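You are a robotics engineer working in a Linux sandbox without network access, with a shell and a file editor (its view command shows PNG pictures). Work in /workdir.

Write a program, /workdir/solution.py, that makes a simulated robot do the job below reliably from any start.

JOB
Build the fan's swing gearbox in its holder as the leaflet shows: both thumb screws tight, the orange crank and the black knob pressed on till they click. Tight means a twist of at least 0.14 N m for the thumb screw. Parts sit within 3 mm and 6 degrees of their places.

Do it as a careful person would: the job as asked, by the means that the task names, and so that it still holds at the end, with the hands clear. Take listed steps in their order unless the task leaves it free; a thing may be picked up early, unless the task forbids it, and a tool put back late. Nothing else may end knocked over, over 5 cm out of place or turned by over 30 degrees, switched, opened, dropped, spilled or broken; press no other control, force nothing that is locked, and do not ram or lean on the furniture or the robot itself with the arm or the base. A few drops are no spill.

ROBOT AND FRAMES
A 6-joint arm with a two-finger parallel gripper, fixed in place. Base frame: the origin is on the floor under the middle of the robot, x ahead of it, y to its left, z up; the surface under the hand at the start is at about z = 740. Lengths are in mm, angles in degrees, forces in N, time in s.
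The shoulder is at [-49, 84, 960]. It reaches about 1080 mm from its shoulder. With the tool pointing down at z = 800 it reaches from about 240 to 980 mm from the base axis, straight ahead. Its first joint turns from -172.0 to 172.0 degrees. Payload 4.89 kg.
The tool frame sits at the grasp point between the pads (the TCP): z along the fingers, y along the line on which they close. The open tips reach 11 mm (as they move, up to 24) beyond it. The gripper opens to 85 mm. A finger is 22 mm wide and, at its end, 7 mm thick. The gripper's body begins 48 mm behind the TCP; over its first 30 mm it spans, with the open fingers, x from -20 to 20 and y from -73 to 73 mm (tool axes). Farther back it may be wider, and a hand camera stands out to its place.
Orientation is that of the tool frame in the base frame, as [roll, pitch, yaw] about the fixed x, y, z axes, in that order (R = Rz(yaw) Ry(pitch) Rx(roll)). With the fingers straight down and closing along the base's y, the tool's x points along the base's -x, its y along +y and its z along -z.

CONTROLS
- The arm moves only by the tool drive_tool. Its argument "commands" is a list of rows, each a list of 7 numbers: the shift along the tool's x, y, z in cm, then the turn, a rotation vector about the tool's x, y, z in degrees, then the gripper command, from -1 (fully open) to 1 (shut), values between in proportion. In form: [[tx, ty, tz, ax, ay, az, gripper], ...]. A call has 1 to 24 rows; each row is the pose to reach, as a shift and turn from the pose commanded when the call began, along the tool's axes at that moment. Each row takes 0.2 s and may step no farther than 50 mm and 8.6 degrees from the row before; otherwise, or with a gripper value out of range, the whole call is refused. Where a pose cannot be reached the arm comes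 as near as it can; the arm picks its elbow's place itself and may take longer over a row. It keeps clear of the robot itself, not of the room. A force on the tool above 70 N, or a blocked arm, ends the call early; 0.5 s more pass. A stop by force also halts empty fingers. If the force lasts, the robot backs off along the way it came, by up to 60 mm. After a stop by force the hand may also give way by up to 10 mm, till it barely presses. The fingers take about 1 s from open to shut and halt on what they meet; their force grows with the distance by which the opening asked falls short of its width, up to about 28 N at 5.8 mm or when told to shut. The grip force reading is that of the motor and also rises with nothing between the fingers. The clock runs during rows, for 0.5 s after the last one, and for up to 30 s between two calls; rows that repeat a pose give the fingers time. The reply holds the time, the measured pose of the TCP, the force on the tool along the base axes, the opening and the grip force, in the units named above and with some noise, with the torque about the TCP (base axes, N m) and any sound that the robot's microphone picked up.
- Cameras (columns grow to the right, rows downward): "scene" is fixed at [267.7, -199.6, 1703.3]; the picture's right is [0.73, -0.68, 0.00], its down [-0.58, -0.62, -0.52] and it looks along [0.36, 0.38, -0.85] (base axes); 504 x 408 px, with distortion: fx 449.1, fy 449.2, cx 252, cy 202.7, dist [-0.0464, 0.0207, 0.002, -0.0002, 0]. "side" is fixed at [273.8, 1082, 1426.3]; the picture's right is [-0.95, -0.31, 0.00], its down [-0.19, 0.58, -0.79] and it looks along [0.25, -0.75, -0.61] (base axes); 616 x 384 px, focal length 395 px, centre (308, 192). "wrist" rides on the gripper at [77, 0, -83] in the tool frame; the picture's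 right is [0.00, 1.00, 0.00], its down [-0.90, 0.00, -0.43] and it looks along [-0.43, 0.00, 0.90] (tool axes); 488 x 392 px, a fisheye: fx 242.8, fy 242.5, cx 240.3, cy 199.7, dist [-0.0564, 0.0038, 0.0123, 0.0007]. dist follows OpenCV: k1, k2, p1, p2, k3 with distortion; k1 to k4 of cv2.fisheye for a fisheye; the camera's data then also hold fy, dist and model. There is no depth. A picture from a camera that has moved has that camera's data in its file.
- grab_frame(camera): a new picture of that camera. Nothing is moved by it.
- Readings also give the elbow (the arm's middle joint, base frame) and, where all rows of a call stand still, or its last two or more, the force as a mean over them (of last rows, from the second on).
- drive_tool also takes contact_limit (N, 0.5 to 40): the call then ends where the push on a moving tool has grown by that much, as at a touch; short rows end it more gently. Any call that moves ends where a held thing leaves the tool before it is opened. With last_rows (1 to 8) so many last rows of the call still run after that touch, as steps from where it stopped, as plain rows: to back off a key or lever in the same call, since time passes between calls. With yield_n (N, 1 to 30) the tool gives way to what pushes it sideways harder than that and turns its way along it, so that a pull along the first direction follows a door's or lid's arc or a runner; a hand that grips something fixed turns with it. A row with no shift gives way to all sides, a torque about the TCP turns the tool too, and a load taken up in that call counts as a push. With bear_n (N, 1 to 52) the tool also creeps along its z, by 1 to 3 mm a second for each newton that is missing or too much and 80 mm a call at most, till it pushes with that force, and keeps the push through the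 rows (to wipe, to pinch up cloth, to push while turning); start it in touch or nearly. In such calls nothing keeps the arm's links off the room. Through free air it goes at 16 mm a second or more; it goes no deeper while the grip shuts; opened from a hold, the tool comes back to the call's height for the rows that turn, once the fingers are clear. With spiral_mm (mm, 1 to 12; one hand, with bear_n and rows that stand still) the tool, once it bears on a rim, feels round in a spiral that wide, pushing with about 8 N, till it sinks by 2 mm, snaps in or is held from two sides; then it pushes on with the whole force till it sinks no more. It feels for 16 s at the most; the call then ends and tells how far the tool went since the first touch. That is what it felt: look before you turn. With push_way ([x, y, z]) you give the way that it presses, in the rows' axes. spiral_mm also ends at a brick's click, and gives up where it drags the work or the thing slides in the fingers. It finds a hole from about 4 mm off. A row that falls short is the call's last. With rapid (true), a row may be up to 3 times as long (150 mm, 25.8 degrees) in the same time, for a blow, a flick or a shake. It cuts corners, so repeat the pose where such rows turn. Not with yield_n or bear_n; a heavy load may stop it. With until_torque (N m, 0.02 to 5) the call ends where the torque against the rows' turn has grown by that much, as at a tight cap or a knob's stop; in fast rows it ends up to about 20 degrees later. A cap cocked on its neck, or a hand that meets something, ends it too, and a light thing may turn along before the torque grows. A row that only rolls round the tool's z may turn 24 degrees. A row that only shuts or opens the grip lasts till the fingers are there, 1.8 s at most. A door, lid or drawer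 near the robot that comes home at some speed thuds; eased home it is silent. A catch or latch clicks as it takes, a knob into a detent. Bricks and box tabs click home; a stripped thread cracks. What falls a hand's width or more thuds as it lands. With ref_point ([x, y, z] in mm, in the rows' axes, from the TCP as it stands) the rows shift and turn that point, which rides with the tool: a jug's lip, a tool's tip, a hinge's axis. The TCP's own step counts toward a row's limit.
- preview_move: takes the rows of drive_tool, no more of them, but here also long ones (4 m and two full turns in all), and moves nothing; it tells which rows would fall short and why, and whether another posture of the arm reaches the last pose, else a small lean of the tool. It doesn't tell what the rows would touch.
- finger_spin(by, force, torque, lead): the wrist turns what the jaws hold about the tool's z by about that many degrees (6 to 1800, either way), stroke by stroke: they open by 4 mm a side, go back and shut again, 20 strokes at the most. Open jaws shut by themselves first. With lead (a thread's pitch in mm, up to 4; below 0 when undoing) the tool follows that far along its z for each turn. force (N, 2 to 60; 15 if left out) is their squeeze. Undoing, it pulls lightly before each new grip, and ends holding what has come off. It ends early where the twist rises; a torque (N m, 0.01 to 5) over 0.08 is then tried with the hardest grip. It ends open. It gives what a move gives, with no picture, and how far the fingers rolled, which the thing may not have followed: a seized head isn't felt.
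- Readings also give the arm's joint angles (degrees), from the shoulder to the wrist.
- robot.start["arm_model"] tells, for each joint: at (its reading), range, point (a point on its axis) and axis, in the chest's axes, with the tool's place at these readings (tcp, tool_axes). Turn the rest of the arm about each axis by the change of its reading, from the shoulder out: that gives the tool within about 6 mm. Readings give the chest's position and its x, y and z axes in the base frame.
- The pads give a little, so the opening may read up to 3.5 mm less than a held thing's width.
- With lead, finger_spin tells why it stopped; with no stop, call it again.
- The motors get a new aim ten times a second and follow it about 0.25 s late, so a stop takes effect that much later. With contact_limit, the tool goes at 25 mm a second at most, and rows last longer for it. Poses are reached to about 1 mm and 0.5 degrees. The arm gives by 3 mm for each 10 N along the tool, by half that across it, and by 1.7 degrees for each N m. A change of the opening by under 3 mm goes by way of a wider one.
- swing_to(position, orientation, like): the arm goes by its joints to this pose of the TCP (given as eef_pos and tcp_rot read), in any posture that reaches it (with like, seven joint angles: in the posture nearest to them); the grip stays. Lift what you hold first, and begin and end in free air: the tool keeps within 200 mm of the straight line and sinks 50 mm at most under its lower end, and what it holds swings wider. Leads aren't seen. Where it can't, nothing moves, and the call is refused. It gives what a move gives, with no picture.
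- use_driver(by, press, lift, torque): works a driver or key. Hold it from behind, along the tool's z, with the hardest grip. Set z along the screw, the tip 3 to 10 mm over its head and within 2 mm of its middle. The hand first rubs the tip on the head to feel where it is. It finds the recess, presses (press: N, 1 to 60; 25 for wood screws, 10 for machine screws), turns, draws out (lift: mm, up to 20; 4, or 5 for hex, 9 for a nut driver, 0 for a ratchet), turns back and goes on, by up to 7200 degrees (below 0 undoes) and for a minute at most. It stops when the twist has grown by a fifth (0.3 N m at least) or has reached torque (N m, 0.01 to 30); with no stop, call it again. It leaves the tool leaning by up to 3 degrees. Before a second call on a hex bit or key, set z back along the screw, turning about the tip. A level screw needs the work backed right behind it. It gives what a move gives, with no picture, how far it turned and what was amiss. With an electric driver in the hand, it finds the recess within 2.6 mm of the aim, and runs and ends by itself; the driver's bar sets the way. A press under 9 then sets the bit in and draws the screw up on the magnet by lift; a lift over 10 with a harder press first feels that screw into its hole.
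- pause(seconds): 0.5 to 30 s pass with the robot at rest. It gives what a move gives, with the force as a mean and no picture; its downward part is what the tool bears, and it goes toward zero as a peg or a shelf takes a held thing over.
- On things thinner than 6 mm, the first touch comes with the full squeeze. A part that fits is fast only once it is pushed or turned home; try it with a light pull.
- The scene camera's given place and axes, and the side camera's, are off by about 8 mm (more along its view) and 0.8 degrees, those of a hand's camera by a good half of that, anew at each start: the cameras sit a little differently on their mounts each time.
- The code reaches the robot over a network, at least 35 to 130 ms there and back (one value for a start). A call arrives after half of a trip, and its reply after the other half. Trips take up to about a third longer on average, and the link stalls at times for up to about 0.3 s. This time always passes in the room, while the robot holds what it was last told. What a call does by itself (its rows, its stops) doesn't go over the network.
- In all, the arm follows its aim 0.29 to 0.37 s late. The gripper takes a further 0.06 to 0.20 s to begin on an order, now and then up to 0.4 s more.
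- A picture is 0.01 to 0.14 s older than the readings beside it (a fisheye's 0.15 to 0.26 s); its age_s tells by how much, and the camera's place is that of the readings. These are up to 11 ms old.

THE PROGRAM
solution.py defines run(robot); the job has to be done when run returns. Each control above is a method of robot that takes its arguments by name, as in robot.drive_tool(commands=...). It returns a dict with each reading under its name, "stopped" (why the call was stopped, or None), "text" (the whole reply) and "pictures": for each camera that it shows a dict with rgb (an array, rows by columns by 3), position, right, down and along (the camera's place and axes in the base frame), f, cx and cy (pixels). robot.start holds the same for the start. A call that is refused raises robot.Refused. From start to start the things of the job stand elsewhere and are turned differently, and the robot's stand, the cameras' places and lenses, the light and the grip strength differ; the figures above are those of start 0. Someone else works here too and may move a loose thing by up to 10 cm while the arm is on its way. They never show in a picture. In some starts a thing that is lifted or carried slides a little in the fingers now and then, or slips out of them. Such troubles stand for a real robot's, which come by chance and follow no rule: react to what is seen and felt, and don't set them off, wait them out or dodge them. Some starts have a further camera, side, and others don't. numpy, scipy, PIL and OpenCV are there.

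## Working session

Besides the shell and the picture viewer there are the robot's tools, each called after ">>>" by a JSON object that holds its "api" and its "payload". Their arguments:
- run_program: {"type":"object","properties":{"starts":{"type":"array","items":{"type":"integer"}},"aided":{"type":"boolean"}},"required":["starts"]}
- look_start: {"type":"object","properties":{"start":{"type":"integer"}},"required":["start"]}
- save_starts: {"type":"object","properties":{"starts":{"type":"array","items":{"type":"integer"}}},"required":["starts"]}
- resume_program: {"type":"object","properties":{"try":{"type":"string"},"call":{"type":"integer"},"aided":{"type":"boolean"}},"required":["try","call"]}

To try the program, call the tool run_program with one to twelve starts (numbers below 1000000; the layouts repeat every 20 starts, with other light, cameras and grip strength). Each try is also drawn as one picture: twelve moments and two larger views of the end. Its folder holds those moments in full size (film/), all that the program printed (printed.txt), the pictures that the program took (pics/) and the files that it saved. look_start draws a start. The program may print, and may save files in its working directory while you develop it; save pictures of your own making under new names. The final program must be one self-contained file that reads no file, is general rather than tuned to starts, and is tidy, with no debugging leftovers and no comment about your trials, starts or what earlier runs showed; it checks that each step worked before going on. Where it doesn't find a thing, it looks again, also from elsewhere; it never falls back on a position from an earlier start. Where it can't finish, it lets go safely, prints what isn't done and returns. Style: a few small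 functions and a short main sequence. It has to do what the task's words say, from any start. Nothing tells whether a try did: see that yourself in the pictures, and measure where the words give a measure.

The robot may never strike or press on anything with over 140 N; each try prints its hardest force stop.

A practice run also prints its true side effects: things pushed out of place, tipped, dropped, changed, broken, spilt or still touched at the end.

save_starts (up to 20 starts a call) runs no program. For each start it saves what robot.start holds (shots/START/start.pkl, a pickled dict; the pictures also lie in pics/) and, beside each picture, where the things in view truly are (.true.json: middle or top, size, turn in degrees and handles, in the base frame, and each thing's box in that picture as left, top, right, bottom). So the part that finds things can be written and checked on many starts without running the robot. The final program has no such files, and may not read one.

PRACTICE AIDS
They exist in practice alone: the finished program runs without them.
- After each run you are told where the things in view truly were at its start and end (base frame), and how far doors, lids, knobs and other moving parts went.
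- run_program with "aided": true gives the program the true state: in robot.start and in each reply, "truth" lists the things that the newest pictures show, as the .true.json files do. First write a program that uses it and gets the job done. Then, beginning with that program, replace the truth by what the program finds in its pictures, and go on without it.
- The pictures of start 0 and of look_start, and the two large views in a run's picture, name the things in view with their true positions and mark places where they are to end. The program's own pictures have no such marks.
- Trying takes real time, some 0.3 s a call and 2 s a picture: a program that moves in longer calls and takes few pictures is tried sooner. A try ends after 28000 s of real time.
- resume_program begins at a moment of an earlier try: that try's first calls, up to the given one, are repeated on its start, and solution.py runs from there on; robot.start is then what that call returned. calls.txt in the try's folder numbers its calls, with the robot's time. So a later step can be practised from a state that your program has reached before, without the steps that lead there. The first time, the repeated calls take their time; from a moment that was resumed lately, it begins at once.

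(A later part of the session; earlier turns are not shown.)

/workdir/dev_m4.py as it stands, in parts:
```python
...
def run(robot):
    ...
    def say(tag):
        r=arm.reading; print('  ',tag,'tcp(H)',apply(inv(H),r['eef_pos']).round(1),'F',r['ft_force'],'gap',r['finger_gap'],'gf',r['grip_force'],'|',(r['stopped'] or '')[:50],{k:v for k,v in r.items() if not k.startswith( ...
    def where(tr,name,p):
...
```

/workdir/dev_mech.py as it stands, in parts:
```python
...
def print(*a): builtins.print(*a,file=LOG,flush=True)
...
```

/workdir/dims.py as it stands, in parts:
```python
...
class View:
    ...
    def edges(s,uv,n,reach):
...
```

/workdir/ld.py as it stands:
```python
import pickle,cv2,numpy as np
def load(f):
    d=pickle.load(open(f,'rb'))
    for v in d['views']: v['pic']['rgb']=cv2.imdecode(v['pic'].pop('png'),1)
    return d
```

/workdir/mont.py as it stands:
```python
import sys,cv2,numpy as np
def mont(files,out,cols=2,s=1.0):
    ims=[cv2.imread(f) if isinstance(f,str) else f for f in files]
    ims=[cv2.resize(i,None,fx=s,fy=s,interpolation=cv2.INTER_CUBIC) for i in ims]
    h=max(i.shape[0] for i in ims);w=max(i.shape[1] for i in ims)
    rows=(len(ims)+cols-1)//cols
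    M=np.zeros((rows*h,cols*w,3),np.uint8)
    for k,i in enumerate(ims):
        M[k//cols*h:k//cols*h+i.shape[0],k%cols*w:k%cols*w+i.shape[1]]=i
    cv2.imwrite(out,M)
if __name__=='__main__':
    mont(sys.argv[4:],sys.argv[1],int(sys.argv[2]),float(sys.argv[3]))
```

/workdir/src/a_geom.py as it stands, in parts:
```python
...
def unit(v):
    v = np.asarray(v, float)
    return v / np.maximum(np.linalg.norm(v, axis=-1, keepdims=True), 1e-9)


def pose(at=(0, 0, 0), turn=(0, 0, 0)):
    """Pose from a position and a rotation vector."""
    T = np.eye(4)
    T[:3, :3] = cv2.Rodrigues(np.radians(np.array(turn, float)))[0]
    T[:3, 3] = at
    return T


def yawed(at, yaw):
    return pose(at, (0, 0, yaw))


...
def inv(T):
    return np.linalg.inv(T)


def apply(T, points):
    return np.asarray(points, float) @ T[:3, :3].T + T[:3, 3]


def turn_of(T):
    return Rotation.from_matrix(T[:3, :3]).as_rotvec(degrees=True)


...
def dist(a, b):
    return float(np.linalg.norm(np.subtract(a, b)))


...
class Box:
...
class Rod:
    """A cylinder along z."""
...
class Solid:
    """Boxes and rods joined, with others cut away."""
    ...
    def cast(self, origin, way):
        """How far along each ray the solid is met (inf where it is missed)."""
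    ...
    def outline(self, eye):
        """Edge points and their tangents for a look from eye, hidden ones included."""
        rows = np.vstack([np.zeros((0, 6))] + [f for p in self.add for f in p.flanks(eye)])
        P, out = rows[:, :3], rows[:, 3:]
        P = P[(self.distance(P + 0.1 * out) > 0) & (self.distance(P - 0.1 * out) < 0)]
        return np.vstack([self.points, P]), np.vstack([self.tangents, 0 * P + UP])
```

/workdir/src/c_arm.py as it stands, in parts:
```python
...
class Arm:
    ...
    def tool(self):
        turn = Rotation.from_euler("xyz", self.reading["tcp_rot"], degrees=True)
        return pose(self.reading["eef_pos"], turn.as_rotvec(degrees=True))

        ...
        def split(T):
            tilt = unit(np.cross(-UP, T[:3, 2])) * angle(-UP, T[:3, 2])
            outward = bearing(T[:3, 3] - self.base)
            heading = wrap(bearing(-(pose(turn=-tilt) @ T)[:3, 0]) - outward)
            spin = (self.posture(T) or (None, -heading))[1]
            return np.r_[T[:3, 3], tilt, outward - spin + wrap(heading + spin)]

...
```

```bash
cd /workdir && cat dims2.py | head -50; python3 -c "
from ld import *; from mont import mont
import glob
ims=[]
for f in ['runs/006_start0','runs/006_start2','runs/006_start5']:
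    d=load(f+'/data.pkl'); ims+=[d['views'][k]['pic']['rgb'][...,::-1] for k in (0,6,8)]
mont(ims,'v/a.png',3)
mont([f'shots/{s}/pics/'+[x.split('/')[-1] for x in glob.glob(f'shots/{s}/pics/*wrist.png')][0] for s in range(20)],'v/b.png',5,.62)
"
```

```text
from dims import *
c=np.load('c1.npy')
V=[L(f'runs/003_start0/cal{k}.pkl') for k in range(10)]
def holder(x):
    a,b,lw,l0,l1=x[4:9]
    return Solid([Box(-a,a,-b,b,-10,0),Box(-lw,lw,l0,l1,0,.15)]),yawed(x[:3],x[3])
for zs in (5,):
    x,vis=fitall(holder,[610.3,251.1,750,-89.9,74.7,55.7,35,-52,-40,*c],V,[5,5,zs]+[5]*12,setcam=lambda x:x[9:]); print(x)
c=x[9:]; np.save('c2.npy',c)
ims=[]
def go(name,make,x,views=None,reaches=(2,2,1.5,1.5,1.2,1.2,1,1),s0=(5,5,.3,5)):
    x=np.array(x,float); x[:3]+=[0,.85,.55]
    V=[L(f,c) for f in views or sorted(glob.glob(f'runs/004_start0/{name}_*.pkl'))]
    x,vis=fitall(lambda x:(make(*x[4:]),yawed(x[:3],x[3])),x,V,list(s0)+[2]*(len(x)-4),reaches); print(name,x)
    ims.extend([show(v,i,325)[::-1,::-1] for v,i in zip(V,vis)][:4 if name=='case' else 2])
R0=(5,5,.3,.001)
go('case',lambda a,b,h,w,n0,n1,nz,lx,lr,lz,b1,b2,ro,ri,bh,fl,hr:Solid([Box(-a,a,-b,b,0,fl),Box(-a,-a+w,-b,b,0,h),Box(a-w,a,-b,b,0,h),Box(-a,a,-b,-b+w,0,h),Box(-a,a,b-w,b,0,h),Rod(lr,lz,h,lx),Rod(lr,lz,h,-lx),Rod(ro,fl,bh,b1),Rod(ro,fl,bh,b2),Box(-6,6,b,b+6,0,6)],[Box(n0,n1,-b,b,nz,h),Rod(ri,fl,bh,b1),Rod(ri,fl,bh,b2),Rod(hr,25,h,lx),Rod(hr,25,h,-lx)]),[444.1,521.1,740,128.5,43,28,38,3,-37,-24.6,18,51,7,22,-10,16,9,6.2,9,4,2.7],[f'runs/003_start0/case{k}.pkl' for k in range(7)])
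go('cover',lambda a,b,t,lx,lr,lh,b1,b2,ro,ri,h:Solid([Box(-a,a,-b,b,0,t),Box(-lx,lx,-4.5,4.5,0,t),Rod(lr,0,t,lx),Rod(lr,0,t,-lx),Rod(ro,t,h,b1),Rod(ro,t,h,b2)],[Rod(ri,0,h,b1),Rod(ri,0,h,b2),Rod(lh,0,t,lx),Rod(lh,0,t,-lx)]),[547.4,686.8,740,-167.4,43,28,3,51,7,2.7,-10,16,8.5,3.5,12])
go('saddle',lambda a,b,h,s,z,g,gw:Solid([Box(-a,a,-b,b,0,h)],[Box(-s,s,-b,b,z,h),Box(g,a,-gw,gw,0,h),Box(-a,-g,-gw,gw,0,h)]),[587,616,740,-35,8.5,4,20,3.4,6,5.8,1.9])
ring=lambda r,h,ri:Solid([Rod(r,0,h)],[Rod(ri,0,h)])
go('collar',ring,[610,377,740,0,9,7,3.3],s0=R0)
go('bush',ring,[361,199,740,0,6,12,3.3],s0=R0)
go('sleeve',ring,[772,-116,740,0,6,15,3.3],s0=R0)
go('wheel',ring,[834,76,740,0,15,7,3.3],s0=R0)
go('crank',lambda r,h,ri,px,pr,ph:Solid([Rod(r,0,h),Rod(pr,h,ph,px)],[Rod(ri,0,h)]),[492,158,740,53,13,10,3,9,2.3,17])
go('knob',lambda r,z,R,h:Solid([Rod(r,0,z),Rod(R,z,h)]),[470,329,740,0,6.5,10,9.5,21],s0=R0)
go('screw',lambda r0,z0,r,z,R,h:Solid([Rod(r0,0,z0),Rod(r,z0,z),Rod(R,z,h)]),[625,-7,740,0,1.8,12,4.5,21,10.7,31],s0=R0)
go('gear',lambda r,h,R,a,b:Solid([Rod(r,0,a),Rod(r,b,h),Rod(R,a,b)]),[498,225,740,0,3,54,19.5,11,17],s0=R0)
go('spindle',lambda r,h,R,a,b:Solid([Rod(r,b,h),Rod(R,a,b)]),[700,30,749,0,3,61,7.5,10,17],s0=R0)
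mont(ims,'v/a.png',6)
```

View /workdir/v/a.png

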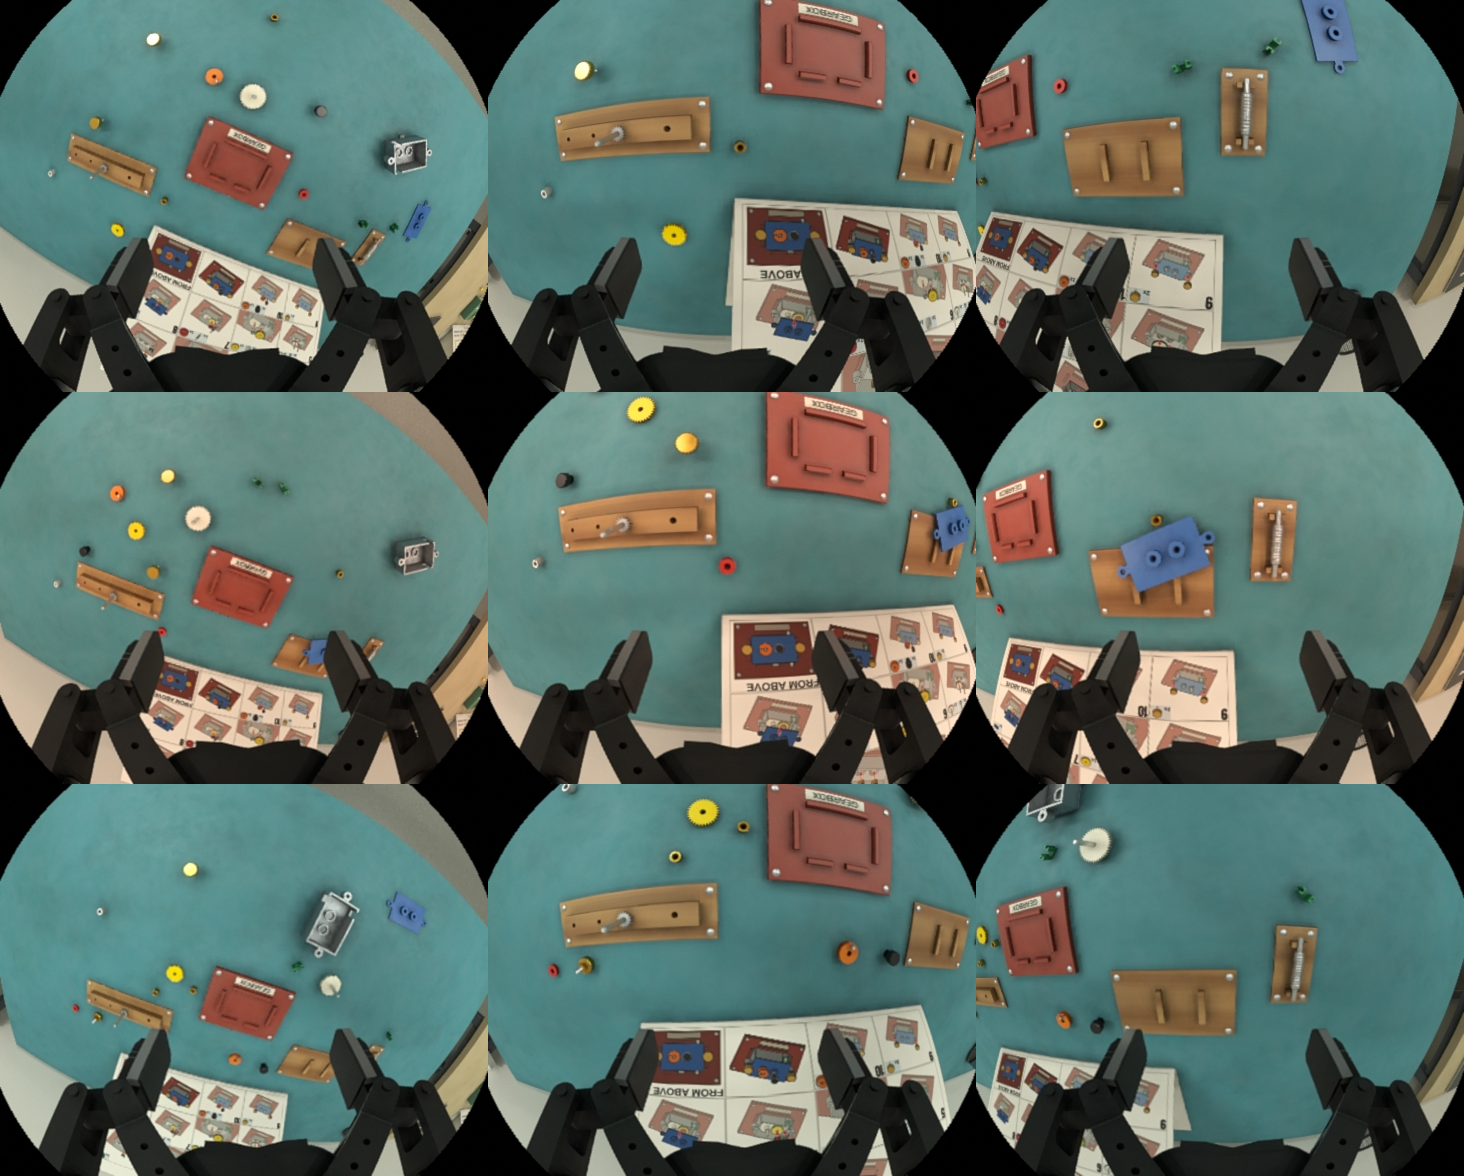

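View /workdir/v/b.png

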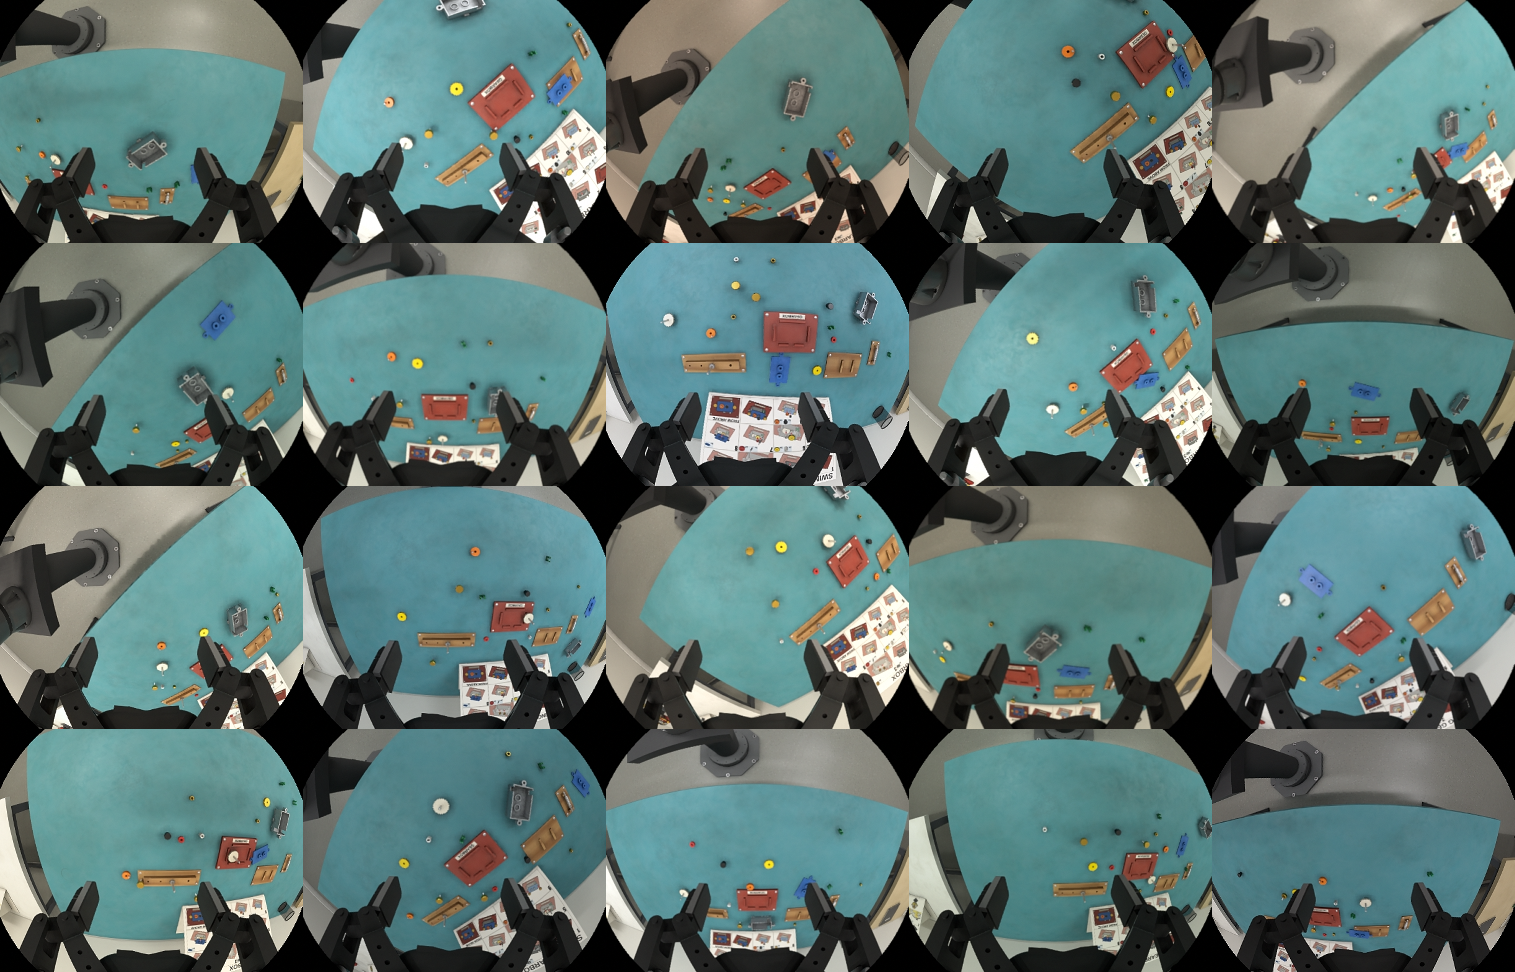

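```bash
cd /workdir && cat > src/b_parts.py <<'E'


# ---------------------------------------------------------------- the parts

class Kind:
    """A kind of thing. Its frame has z along its axis and the origin under its foot.

    rests: turns from upright in which it can lie on the table
    twins: turns about its middle that leave it the same; a lathed one may also spin
    pinches: where the fingers can hold it
    seats: its places in the case's frame
    entry: the height over its seat at which it first meets what guides it
    """

    def __init__(self, name, colour, solid, rests=(), twins=(), lathed=False, pinches=(), seats=(), entry=0.0):
        self.name, self.colour, self.solid, self.lathed = name, colour, solid, lathed
        self.pinches, self.seats, self.entry = pinches, seats, entry
        self.rests = [pose(turn=turn) for turn in [(0, 0, 0), *rests]]
        self.twins = [pose(solid.middle, turn) @ pose(-solid.middle) for turn in [(0, 0, 0), *twins]]


def pinch(width, heights, spread=0.0, at=(0, 0, 0), turn=(0, 0, 0)):
    """A frame whose y is the closing line, the width there, and the patch (x, z) that the pads can touch."""
    patch = itertools.product(np.linspace(-spread, spread, 1 + int(spread)), np.arange(*heights, 0.5) + 0.25)
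    return pose(at, turn), width, np.array(list(patch))


def ring(name, colour, outer, height, width, seats, entry, rests=((0, 90, 0),)):
    return Kind(name, colour, Solid([Rod(outer, 0, height)], [Rod(3.2, 0, height)]), rests, [(0, 180, 0)], True,
                [pinch(width, (0, height))], [pose(at) for at in seats], entry)


SPINDLE_X, GEAR_X, WORM_X, LUG_X = -10.0, 16.4, -30.7, 51.3
BOSSES, LUGS = (SPINDLE_X, GEAR_X), (LUG_X, -LUG_X)
HALF_TURN, TOPPLED = [(0, 0, 180)], [(90, 0, 0), (0, 90, 0), (180, 0, 0)]

CASE = Kind("gear case", "grey", Solid(
    [Box(-43, 43, -28, 28, 0, 4), Box(-43, -40.1, -28, 28, 0, 38), Box(40.1, 43, -28, 28, 0, 38),
     Box(-43, 43, -28, -25.1, 0, 38), Box(-43, 43, 25.1, 28, 0, 38), Box(-6, 6, 28, 34, 0, 6)]
    + [Rod(6.85, 22, 38, x) for x in LUGS] + [Rod(8.9, 4, 9.1, x) for x in BOSSES],
    [Box(-36.85, -24.55, -28, 28, 18, 38)] + [Rod(6, 4, 9.1, x) for x in BOSSES] + [Rod(2.9, 25, 38, x) for x in LUGS]),
    rests=[(90, 0, 0), (-100, 0, 0), (180, 0, 0)], seats=[pose()], entry=6,
    pinches=[pinch(56, (7, 38), 12)] + [pinch(18, (22, 38), at=(x, 0, 0), turn=(0, 0, 90)) for x in (-49.1, 49.1)])
BUSH = ring("brass bush", "brass", 5.85, 11.9, 11.7, [(x, 0, 4) for x in BOSSES], 5.1)
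SADDLE = Kind("worm saddle", "green", Solid(
    [Box(-8.5, 8.5, -4, 4, 0, 19.6)],
    [Box(-3.45, 3.45, -4, 4, 4.8, 19.6), Box(5.7, 8.5, -1.9, 1.9, 0, 19.6), Box(-8.5, -5.7, -1.9, 1.9, 0, 19.6)]),
    TOPPLED, HALF_TURN, pinches=[pinch(7.8, (0, 19.6), 8), pinch(17, (0, 19.6), 3.5, turn=(0, 0, 90))],
    seats=[pose((WORM_X, y, 18)) for y in (26.5, -26.5)], entry=20)
SPINDLE = Kind("clutch spindle", "grey", Solid([Rod(3, 1, 61), Rod(2, 0, 1), Rod(7.8, 10.6, 17)]), [(0, 95, 0)],
               lathed=True, pinches=[pinch(6, (20, 60))], seats=[pose((SPINDLE_X, 0, 5.6))], entry=10.4)
GEAR = Kind("large gear", "grey", Solid([Rod(3, 1, 54), Rod(2, 0, 1), Rod(19.5, 11.2, 16)]), [(0, 33, 0), (0, 112, 0)],
            lathed=True, pinches=[pinch(6, (18, 53))], seats=[pose((GEAR_X, 0, 5.6))], entry=10.4)
SLEEVE = ring("gear sleeve", "grey", 5.95, 15, 11.8, [(GEAR_X, 0, 21.6)], 39)
WHEEL = ring("worm wheel", "yellow", 15.4, 7, 29, [(SPINDLE_X, 0, 22.6)], 45, rests=())
WORM = Kind("worm shaft", "grey", Solid([Rod(3, 0, 74), Rod(5, 15, 59)]), [(0, 90, 0)], [(0, 180, 0)], True,
            [pinch(74, (-2.5, 2.5), 2, (0, 0, 37), (90, 0, 0)), pinch(10, (25, 49))],
            [pose((WORM_X, 37, 25.8), (90, 0, 0))], 15)
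COLLAR = ring("clutch collar", "red", 8.9, 6.7, 17.6, [(SPINDLE_X, 0, 29.6)], 38)
COVER = Kind("gearbox cover", "blue", Solid(
    [Box(-43.1, 43.1, -28, 28, 0, 3.5), Box(-LUG_X, LUG_X, -4.5, 4.5, 0, 3.5)]
    + [Rod(6.9, 0, 3.5, x) for x in LUGS] + [Rod(8.9, 3.5, 11.8, x) for x in BOSSES],
    [Rod(3.5, 0, 11.8, x) for x in BOSSES] + [Rod(2.6, 0, 3.5, x) for x in LUGS]),
    [(180, 0, 0)], seats=[pose((0, 0, 38))], entry=29.6,
    pinches=[pinch(56, (0, 3.5), 20), pinch(44, (3.5, 11.8), at=(3.2, 0, 0), turn=(0, 0, 90))]
    + [pinch(17.6, (3.5, 11.8), at=(x, 0, 0), turn=(0, 0, a)) for x in BOSSES for a in (-25, 0, 25)])
SCREW = Kind("thumb screw", "brass", Solid([Rod(1.5, 0, 12.2), Rod(4.7, 12.2, 20.55), Rod(10.6, 20.55, 31)]),
             [(0, 66, 0), (0, 90, 0), (0, 180, 0)], lathed=True, pinches=[pinch(21.5, (20.5, 31))],
             seats=[pose((x, 0, 33.5)) for x in LUGS], entry=8)
KNOB = Kind("pull knob", "black", Solid([Rod(6.25, 0, 10.6), Rod(9.2, 10.6, 20.5)], [Rod(3.1, 0, 9.5)]),
            [(0, 75, 0), (0, 90, 0), (0, 180, 0)], lathed=True, pinches=[pinch(18.5, (10.6, 20.5))],
            seats=[pose((SPINDLE_X, 0, 58.3))], entry=9.3)
CRANK = Kind("swing crank", "orange", Solid([Rod(12.9, 0, 9.6), Rod(2, 9.6, 17, 9)], [Rod(3.2, 0, 9.6)]), [(0, 199, 0)],
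             pinches=[pinch(25.3, (0, 9.6), turn=(0, 0, a)) for a in range(0, 180, 30)],
             seats=[pose((GEAR_X, 0, 50.5))], entry=10)
PARTS = [CASE, BUSH, SADDLE, SPINDLE, GEAR, SLEEVE, WHEEL, WORM, COLLAR, COVER, SCREW, KNOB, CRANK]

PLATE = Solid([Box(-74.8, 74.8, -55.75, 55.75, -10, 0), Box(-35.3, 35.3, -52.3, -40.05, 0, 0.15)])
HOLDER = Kind("holder", "red", Solid(PLATE.add + [
    Box(-36, 36, -35.3, -30, 0, 6), Box(-36, -7.6, 30, 35.3, 0, 6), Box(7.6, 36, 30, 35.3, 0, 6),
    Box(45, 50.4, -22, 22, 0, 6), Box(-50.4, -45, -22, 22, 0, 6)]))
E
cat > src/d_vision.py <<'E'


# ---------------------------------------------------------------- pictures

TABLE_RGB = np.array([78.0, 137.0, 137.0], np.float32)


class Lens:
    """The hand camera: its fisheye and its place on the tool."""

    def __init__(self, picture, tool):
        self.focal, self.centre = np.array([picture["f"], picture["fy"]]), np.array([picture["cx"], picture["cy"]])
        self.bend = np.r_[picture["dist"][::-1], 1]
        self.mount = inv(tool) @ self.told(picture)
        self.told_turn = self.mount[:3, :3].copy()
        rows, columns = np.indices(picture["rgb"].shape[:2])
        flat = (np.dstack([columns, rows]) - self.centre) / self.focal
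        table = np.linspace(0, 1.6, 400)
        off = np.interp(np.linalg.norm(flat, axis=2), table * np.polyval(self.bend, table ** 2), table)
        self.rays = np.dstack([unit(flat) * np.sin(off)[..., None], np.cos(off)])

    @staticmethod
    def told(picture):
        axes = Rotation.from_matrix(np.array([picture[k] for k in ("right", "down", "along")]).T)
        return pose(picture["position"], axes.as_rotvec(degrees=True))

    def project(self, P):
        side = np.hypot(P[..., 0], P[..., 1]) + 1e-9
        off = np.arctan2(side, P[..., 2])
        return P[..., :2] * (off * np.polyval(self.bend, off ** 2) / side)[..., None] * self.focal + self.centre


class View:
    """A picture of the hand camera, with its colours balanced on the table."""

    def __init__(self, lens, picture, tcp, gap):
        self.lens, self.raw, self.gap = lens, picture["rgb"], gap
        self.tool = pose(tcp)
        self.tool[:3, :3] = lens.told(picture)[:3, :3] @ lens.told_turn.T
        some = self.raw[::4, ::4].reshape(-1, 3).astype(np.float32)
        teal = some[(some[:, 1:].min(1) > 1.1 * some[:, 0] + 8) & (some[:, 2] < 1.4 * some[:, 1])]
        self.rgb = self.raw * (TABLE_RGB / np.median(teal if len(teal) > 100 else some + 1, axis=0))

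    @property
    def camera(self):
        return self.tool @ self.lens.mount

    @property
    def eye(self):
        return self.camera[:3, 3]

    def project(self, P):
        return self.lens.project(apply(inv(self.camera), P))

    def nearest_edges(self, uv, normals, reach):
        """Along each normal: how many pixels off the likeliest edge lies, and its strength."""
        steps = np.arange(-reach - 1, reach + 1.01, 0.25)
        line = uv[:, None] + steps[:, None] * normals[:, None]
        aside = (normals[:, ::-1] * [1, -1])[:, None]
        profile = sum(cv2.remap(self.rgb, np.float32(line + k * aside), None, cv2.INTER_CUBIC) for k in (-1, 0, 1))
        slope = np.linalg.norm(ndimage.gaussian_filter1d(profile, 2, axis=1, order=1, mode="nearest"), axis=2) * 4 / 3
        before, here, after = slope[:, :-2], slope[:, 1:-1], slope[:, 2:]
        peaks = (here >= before) & (here > after) & (abs(steps[1:-1]) <= reach)
        merit = peaks * np.sqrt(here) * np.exp(-(steps[1:-1] / reach) ** 2)
        best = np.arange(len(uv)), merit.argmax(1)
        shift = (before - after)[best] / np.minimum((before - 2 * here + after)[best], -1e-6) / 8
        return (steps[1:-1][best[1]] + shift) * peaks[best], here[best] * peaks[best]


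def seen_edges(solid, T, view, world=None):
    """A solid's edge points that a view can show: in its own frame, as pixels, and their normals there."""
    eye = apply(inv(T), view.eye)
    P, tangents = solid.outline(eye)
    shown = solid.cast(eye, unit(P - eye)) > np.linalg.norm(P - eye, axis=1) - 0.7
    P, tangents = P[shown], tangents[shown]
    uv = view.project(apply(T, P))
    shown = (uv[:, 1] < 225) & (uv[:, 1] > 3)
    normals = unit(view.project(apply(T, P + 0.1 * tangents)) - uv)[:, ::-1] * [1, -1]
    return P[shown], uv[shown], normals[shown]


def fit_edges(solid, views, place, doubt, reaches, world=None):
    """Find the x (about 0, give or take doubt) for which the solid at place(x, view) lies on the pictures' edges."""
    x, prior = np.zeros(len(doubt)), np.diag(1 / np.square(doubt))
    for reach in reaches:
        rows = [np.zeros((0, len(x) + 2))]
        for view in views:
            P, uv, normals = seen_edges(solid, place(x, view), view, world)
            if len(P):
                moved = [view.project(apply(place(x + e, view), P)) for e in 1e-3 * np.eye(len(x))]
                rows.append(np.c_[((moved - uv) * normals).sum(2).T * 1e3, np.transpose(view.nearest_edges(uv, normals, reach))])
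        J, (off, strength) = np.vstack(rows)[:, :-2], np.vstack(rows)[:, -2:].T
        step = 0 * x
        for _ in range(6):
            weight = np.clip((strength - 2) / 12, 0, 1) / (1 + ((off - J @ step) / (0.35 * reach)) ** 2) ** 2
            step = np.linalg.solve(J.T @ (J * weight[:, None]) + prior, J.T @ (weight * off) - prior @ x)
        x = x + step
    return x


def calibrate(lens, views, holder):
    """Correct the camera's mount from views of the holder; gives the holder's pose."""
    def place(x, view):
        return view.camera @ inv(view.camera @ pose(x[:3], x[3:6])) @ holder @ yawed(x[6:9], x[9])

    x = fit_edges(PLATE, views, place, [5, 5, 5, 1, 1, 1, 10, 10, 3, 5], (14, 14, 10, 10, 7, 5, 3, 2, 1.5, 1.2, 1.2))
    lens.mount = lens.mount @ pose(x[:3], x[3:6])
    return holder @ yawed(x[6:9], x[9])
E
cat > lib.py <<'E'
from ld import *
from mont import mont
import glob,time
for f in sorted(glob.glob('/workdir/src/[a-z]_*.py')): exec(compile(open(f).read(),f,'exec'))
np.set_printoptions(precision=2,suppress=True,linewidth=200)
def tool_of(r): return pose(r['eef_pos'],Rotation.from_euler('xyz',r['tcp_rot'],degrees=True).as_rotvec(degrees=True))
def views_of(d):
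    v=d['views'][0]; lens=Lens(v['pic'],tool_of(v['reading'])); V=[]
    for v in d['views']:
        V.append(View(lens,v['pic'],v['reading']['eef_pos'],v['reading']['finger_gap'])); V[-1].tag=v['tag']; V[-1].truth=v['truth']
    return lens,V
def crop(view,solid,T,n=240,world=None,text=None,pad=16,dots=True):
    P,uv,nn=seen_edges(solid,T,view,world); al=view.project(apply(T,solid.points)); lo,hi=al.min(0),al.max(0); s=n/(max(hi-lo)+pad); o=(lo+hi)/2-n/2/s
    im=cv2.warpAffine(np.clip(view.rgb[...,::-1],0,255).astype(np.uint8),np.array([[s,0,-o[0]*s],[0,s,-o[1]*s]]),(n,n),flags=cv2.INTER_CUBIC)
    for p in uv[:len(uv)*dots]: cv2.circle(im,tuple(np.round((p-o)*s).astype(int).tolist()),1,(255,0,255),-1)
    if text: cv2.putText(im,text,(2,12),0,.42,(255,255,255),1,cv2.LINE_AA)
    return im
E
cat > t4.py <<'E'
from lib import *
ims=[];out={}
for s in(0,1,2,5):
    d=load(f'runs/006_start{s}/data.pkl'); lens,V=views_of(d); m0=lens.mount.copy(); t=time.time()
    H=calibrate(lens,[v for v in V if v.tag=='cal'],d['H']@yawed((3,-3,0),2))
    print(s,H[:3,3],turn_of(H),(inv(m0)@lens.mount)[:3,3],turn_of(inv(m0)@lens.mount),time.time()-t); out[s]=(lens.mount,H)
    # top-down maps
    X,Y=np.meshgrid(np.arange(-700,450,1.5),np.arange(400,-330,-1.5))
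    for k in(0,8):
        uv=V[k].project(apply(H,np.dstack([X,Y,0*X-10]))); ims.append(cv2.remap(V[k].raw[...,::-1].copy(),np.float32(uv),None,cv2.INTER_LINEAR))
pickle.dump(out,open('cal.pkl','wb'))
mont(ims[:6],'v/a.png',2)
E
python3 t4.py
```

```text
0 [609.94 250.35 750.05] [  0.     0.   -89.96] [ 3.7  -0.35 -0.67] [-0.75  0.29  0.16] 0.3041963577270508
1 [254.48 678.92 749.65] [  0.     0.   -44.42] [-1.55  4.18 -5.21] [-0.34  0.53 -0.41] 0.30732059478759766
2 [325.25 608.05 750.  ] [  0.     0.   -45.12] [-2.93  0.87  0.05] [-0.65  0.29  0.06] 0.37021899223327637
5 [360.65 643.32 749.7 ] [  0.    0.  -45.7] [-2.12 -2.48  0.32] [-0.42 -1.04  0.48] 0.3379387855529785
```

View /workdir/v/a.png

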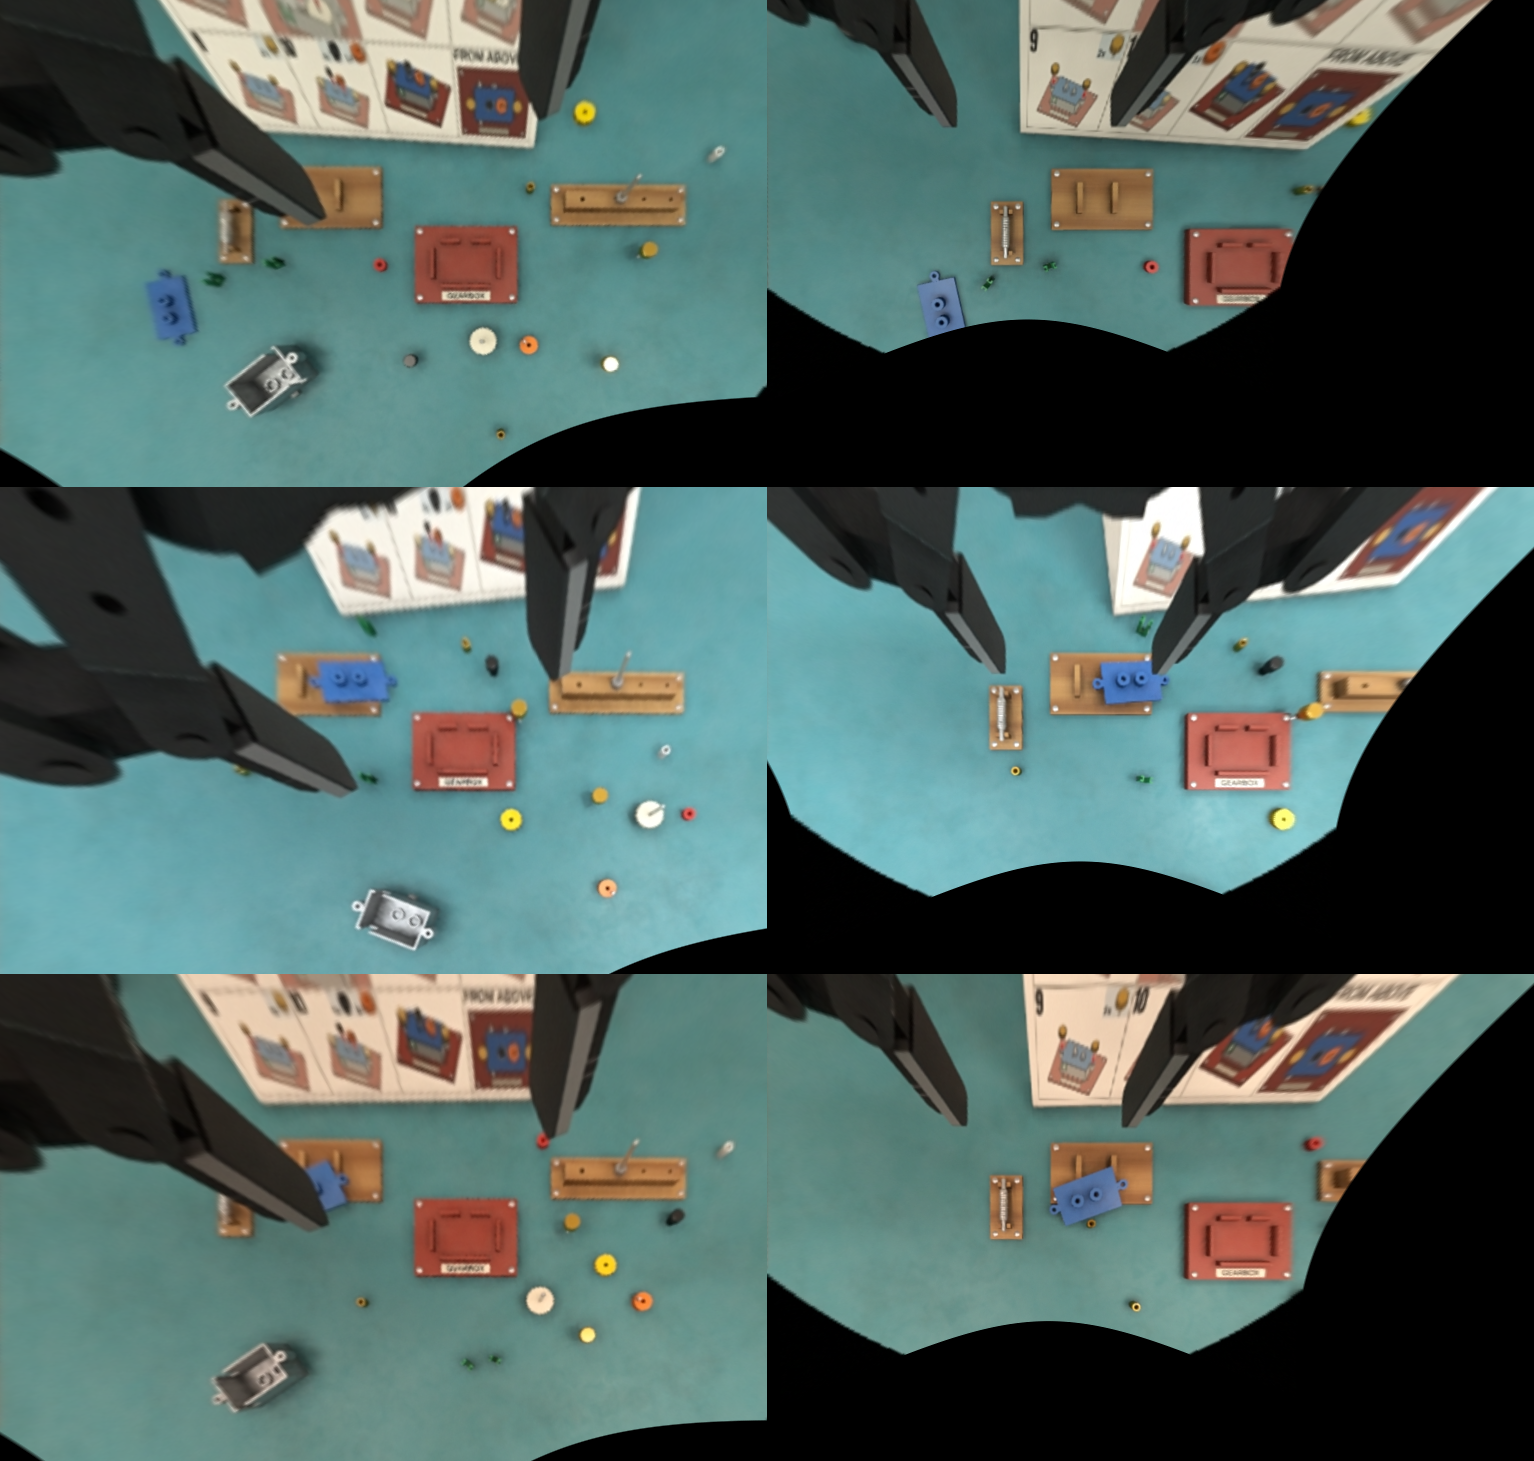

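```bash
cd /workdir && cat > t5.py <<'E'
from lib import *
C=pickle.load(open('cal.pkl','rb')); ims=[]
def fitdims(make,x,V,reaches=(6,5,4,3,2,2,1.5,1.5),sig=4):
    x=np.array(x,float);x0=x.copy()
    for reach in reaches:
        R=[]
        for v in V:
            def pts(x):
                S,T=make(x); e=apply(inv(T),v.eye); P,t=S.outline(e); return v.project(apply(T,P)),v.project(apply(T,P+.1*t)),S.cast(e,unit(P-e))>np.linalg.norm(P-e,axis=1)-.7
            uv,u2,ok=pts(x); ok&=(uv[:,1]>3)&((uv[:,1]<230)|((abs(uv[:,0]-240)<70)&(uv[:,1]<320))); n=unit(u2-uv)[:,::-1]*[1,-1]
            D=[pts(x+1e-3*e)[0] for e in np.eye(len(x))]; off,g=v.nearest_edges(uv,n,reach)
            R.append(np.c_[np.stack([((d-uv)*n).sum(1)*1e3 if len(d)==len(uv) else 0*off for d in D],1),off,g][ok])
        R=np.vstack(R);J=R[:,:-2];r=R[:,-2];d=0*x
        for it in range(6):
            w=np.clip((R[:,-1]-2)/12,0,1)/(1+((r-J@d)/(reach*.3))**2)**2; d=np.linalg.solve(J.T@(J*w[:,None])+np.eye(len(x))/sig**2,J.T@(w*r)-(x-x0)/sig**2)
        x+=d
    return x
if __name__=='__main__':
  d=load('runs/006_start0/data.pkl'); lens,V=views_of(d); lens.mount,H=C[0]
  def near(p,n=6):
    p=apply(H,p); return sorted([v for v in V if 60<v.project(p)[1]<240],key=lambda v:dist(v.eye,p))[:n]
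  at=lambda x:H@yawed((x[0],x[1],-10),x[2])
  for name,make,x in[
   ('rack',lambda x:(Solid([Box(-x[3],x[3],-x[4],x[4],0,x[5]),Box(-x[6],x[7],-x[8],x[8],x[5],x[9])]),at(x)),[227.5,91,0,101,30,5,86,86,13,19]),
   ('rest',lambda x:(Solid([Box(-x[3],x[3],-x[4],x[4],0,x[5]),Box(x[6]-x[10],x[6]+x[10],-x[8],x[8],x[5],x[9]),Box(x[7]-x[10],x[7]+x[10],-x[8],x[8],x[5],x[9])]),at(x)),[-198,100,0,75,45,5,-28,20,22,15,3.5]),
   ('cradle',lambda x:(Solid([Box(-x[3],x[3],-x[4],x[4],0,x[5])]+[Box(-x[6],x[6],s*x[7]-x[8],s*x[7]+x[8],x[5],x[9]) for s in(-1,1)],[Box(-3.3,3.3,-40,40,13,30)]),at(x)),[-340,50,0,24,48,5,9,30,3,19])]:
    W=near((x[0],x[1],0)); x=fitdims(make,x,W); print(name,x); ims+=[crop(v,*make(x),380) for v in W[:4]]
  mont(ims,'v/a.png',4)
  ims=[]
  for s in(0,1,2,5):
    d=load(f'runs/006_start{s}/data.pkl'); lens,V=views_of(d); lens.mount,H=C[s]
    for v in near((-540,250,30),3): ims.append(v.raw[...,::-1])
  mont(ims,'v/b.png',4,.8)
E
python3 t5.py
```

```text
rack [226.53  89.53  -0.07 101.26  29.3    5.6   83.64  86.76  11.91  19.74]
rest [-200.15  100.39   -0.08   74.33   44.63    5.19  -29.61   19.44   21.7    14.76    2.25]
cradle [-339.91   49.74   -0.15   23.63   46.73    5.45    8.87   29.03    2.83   17.61]
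```

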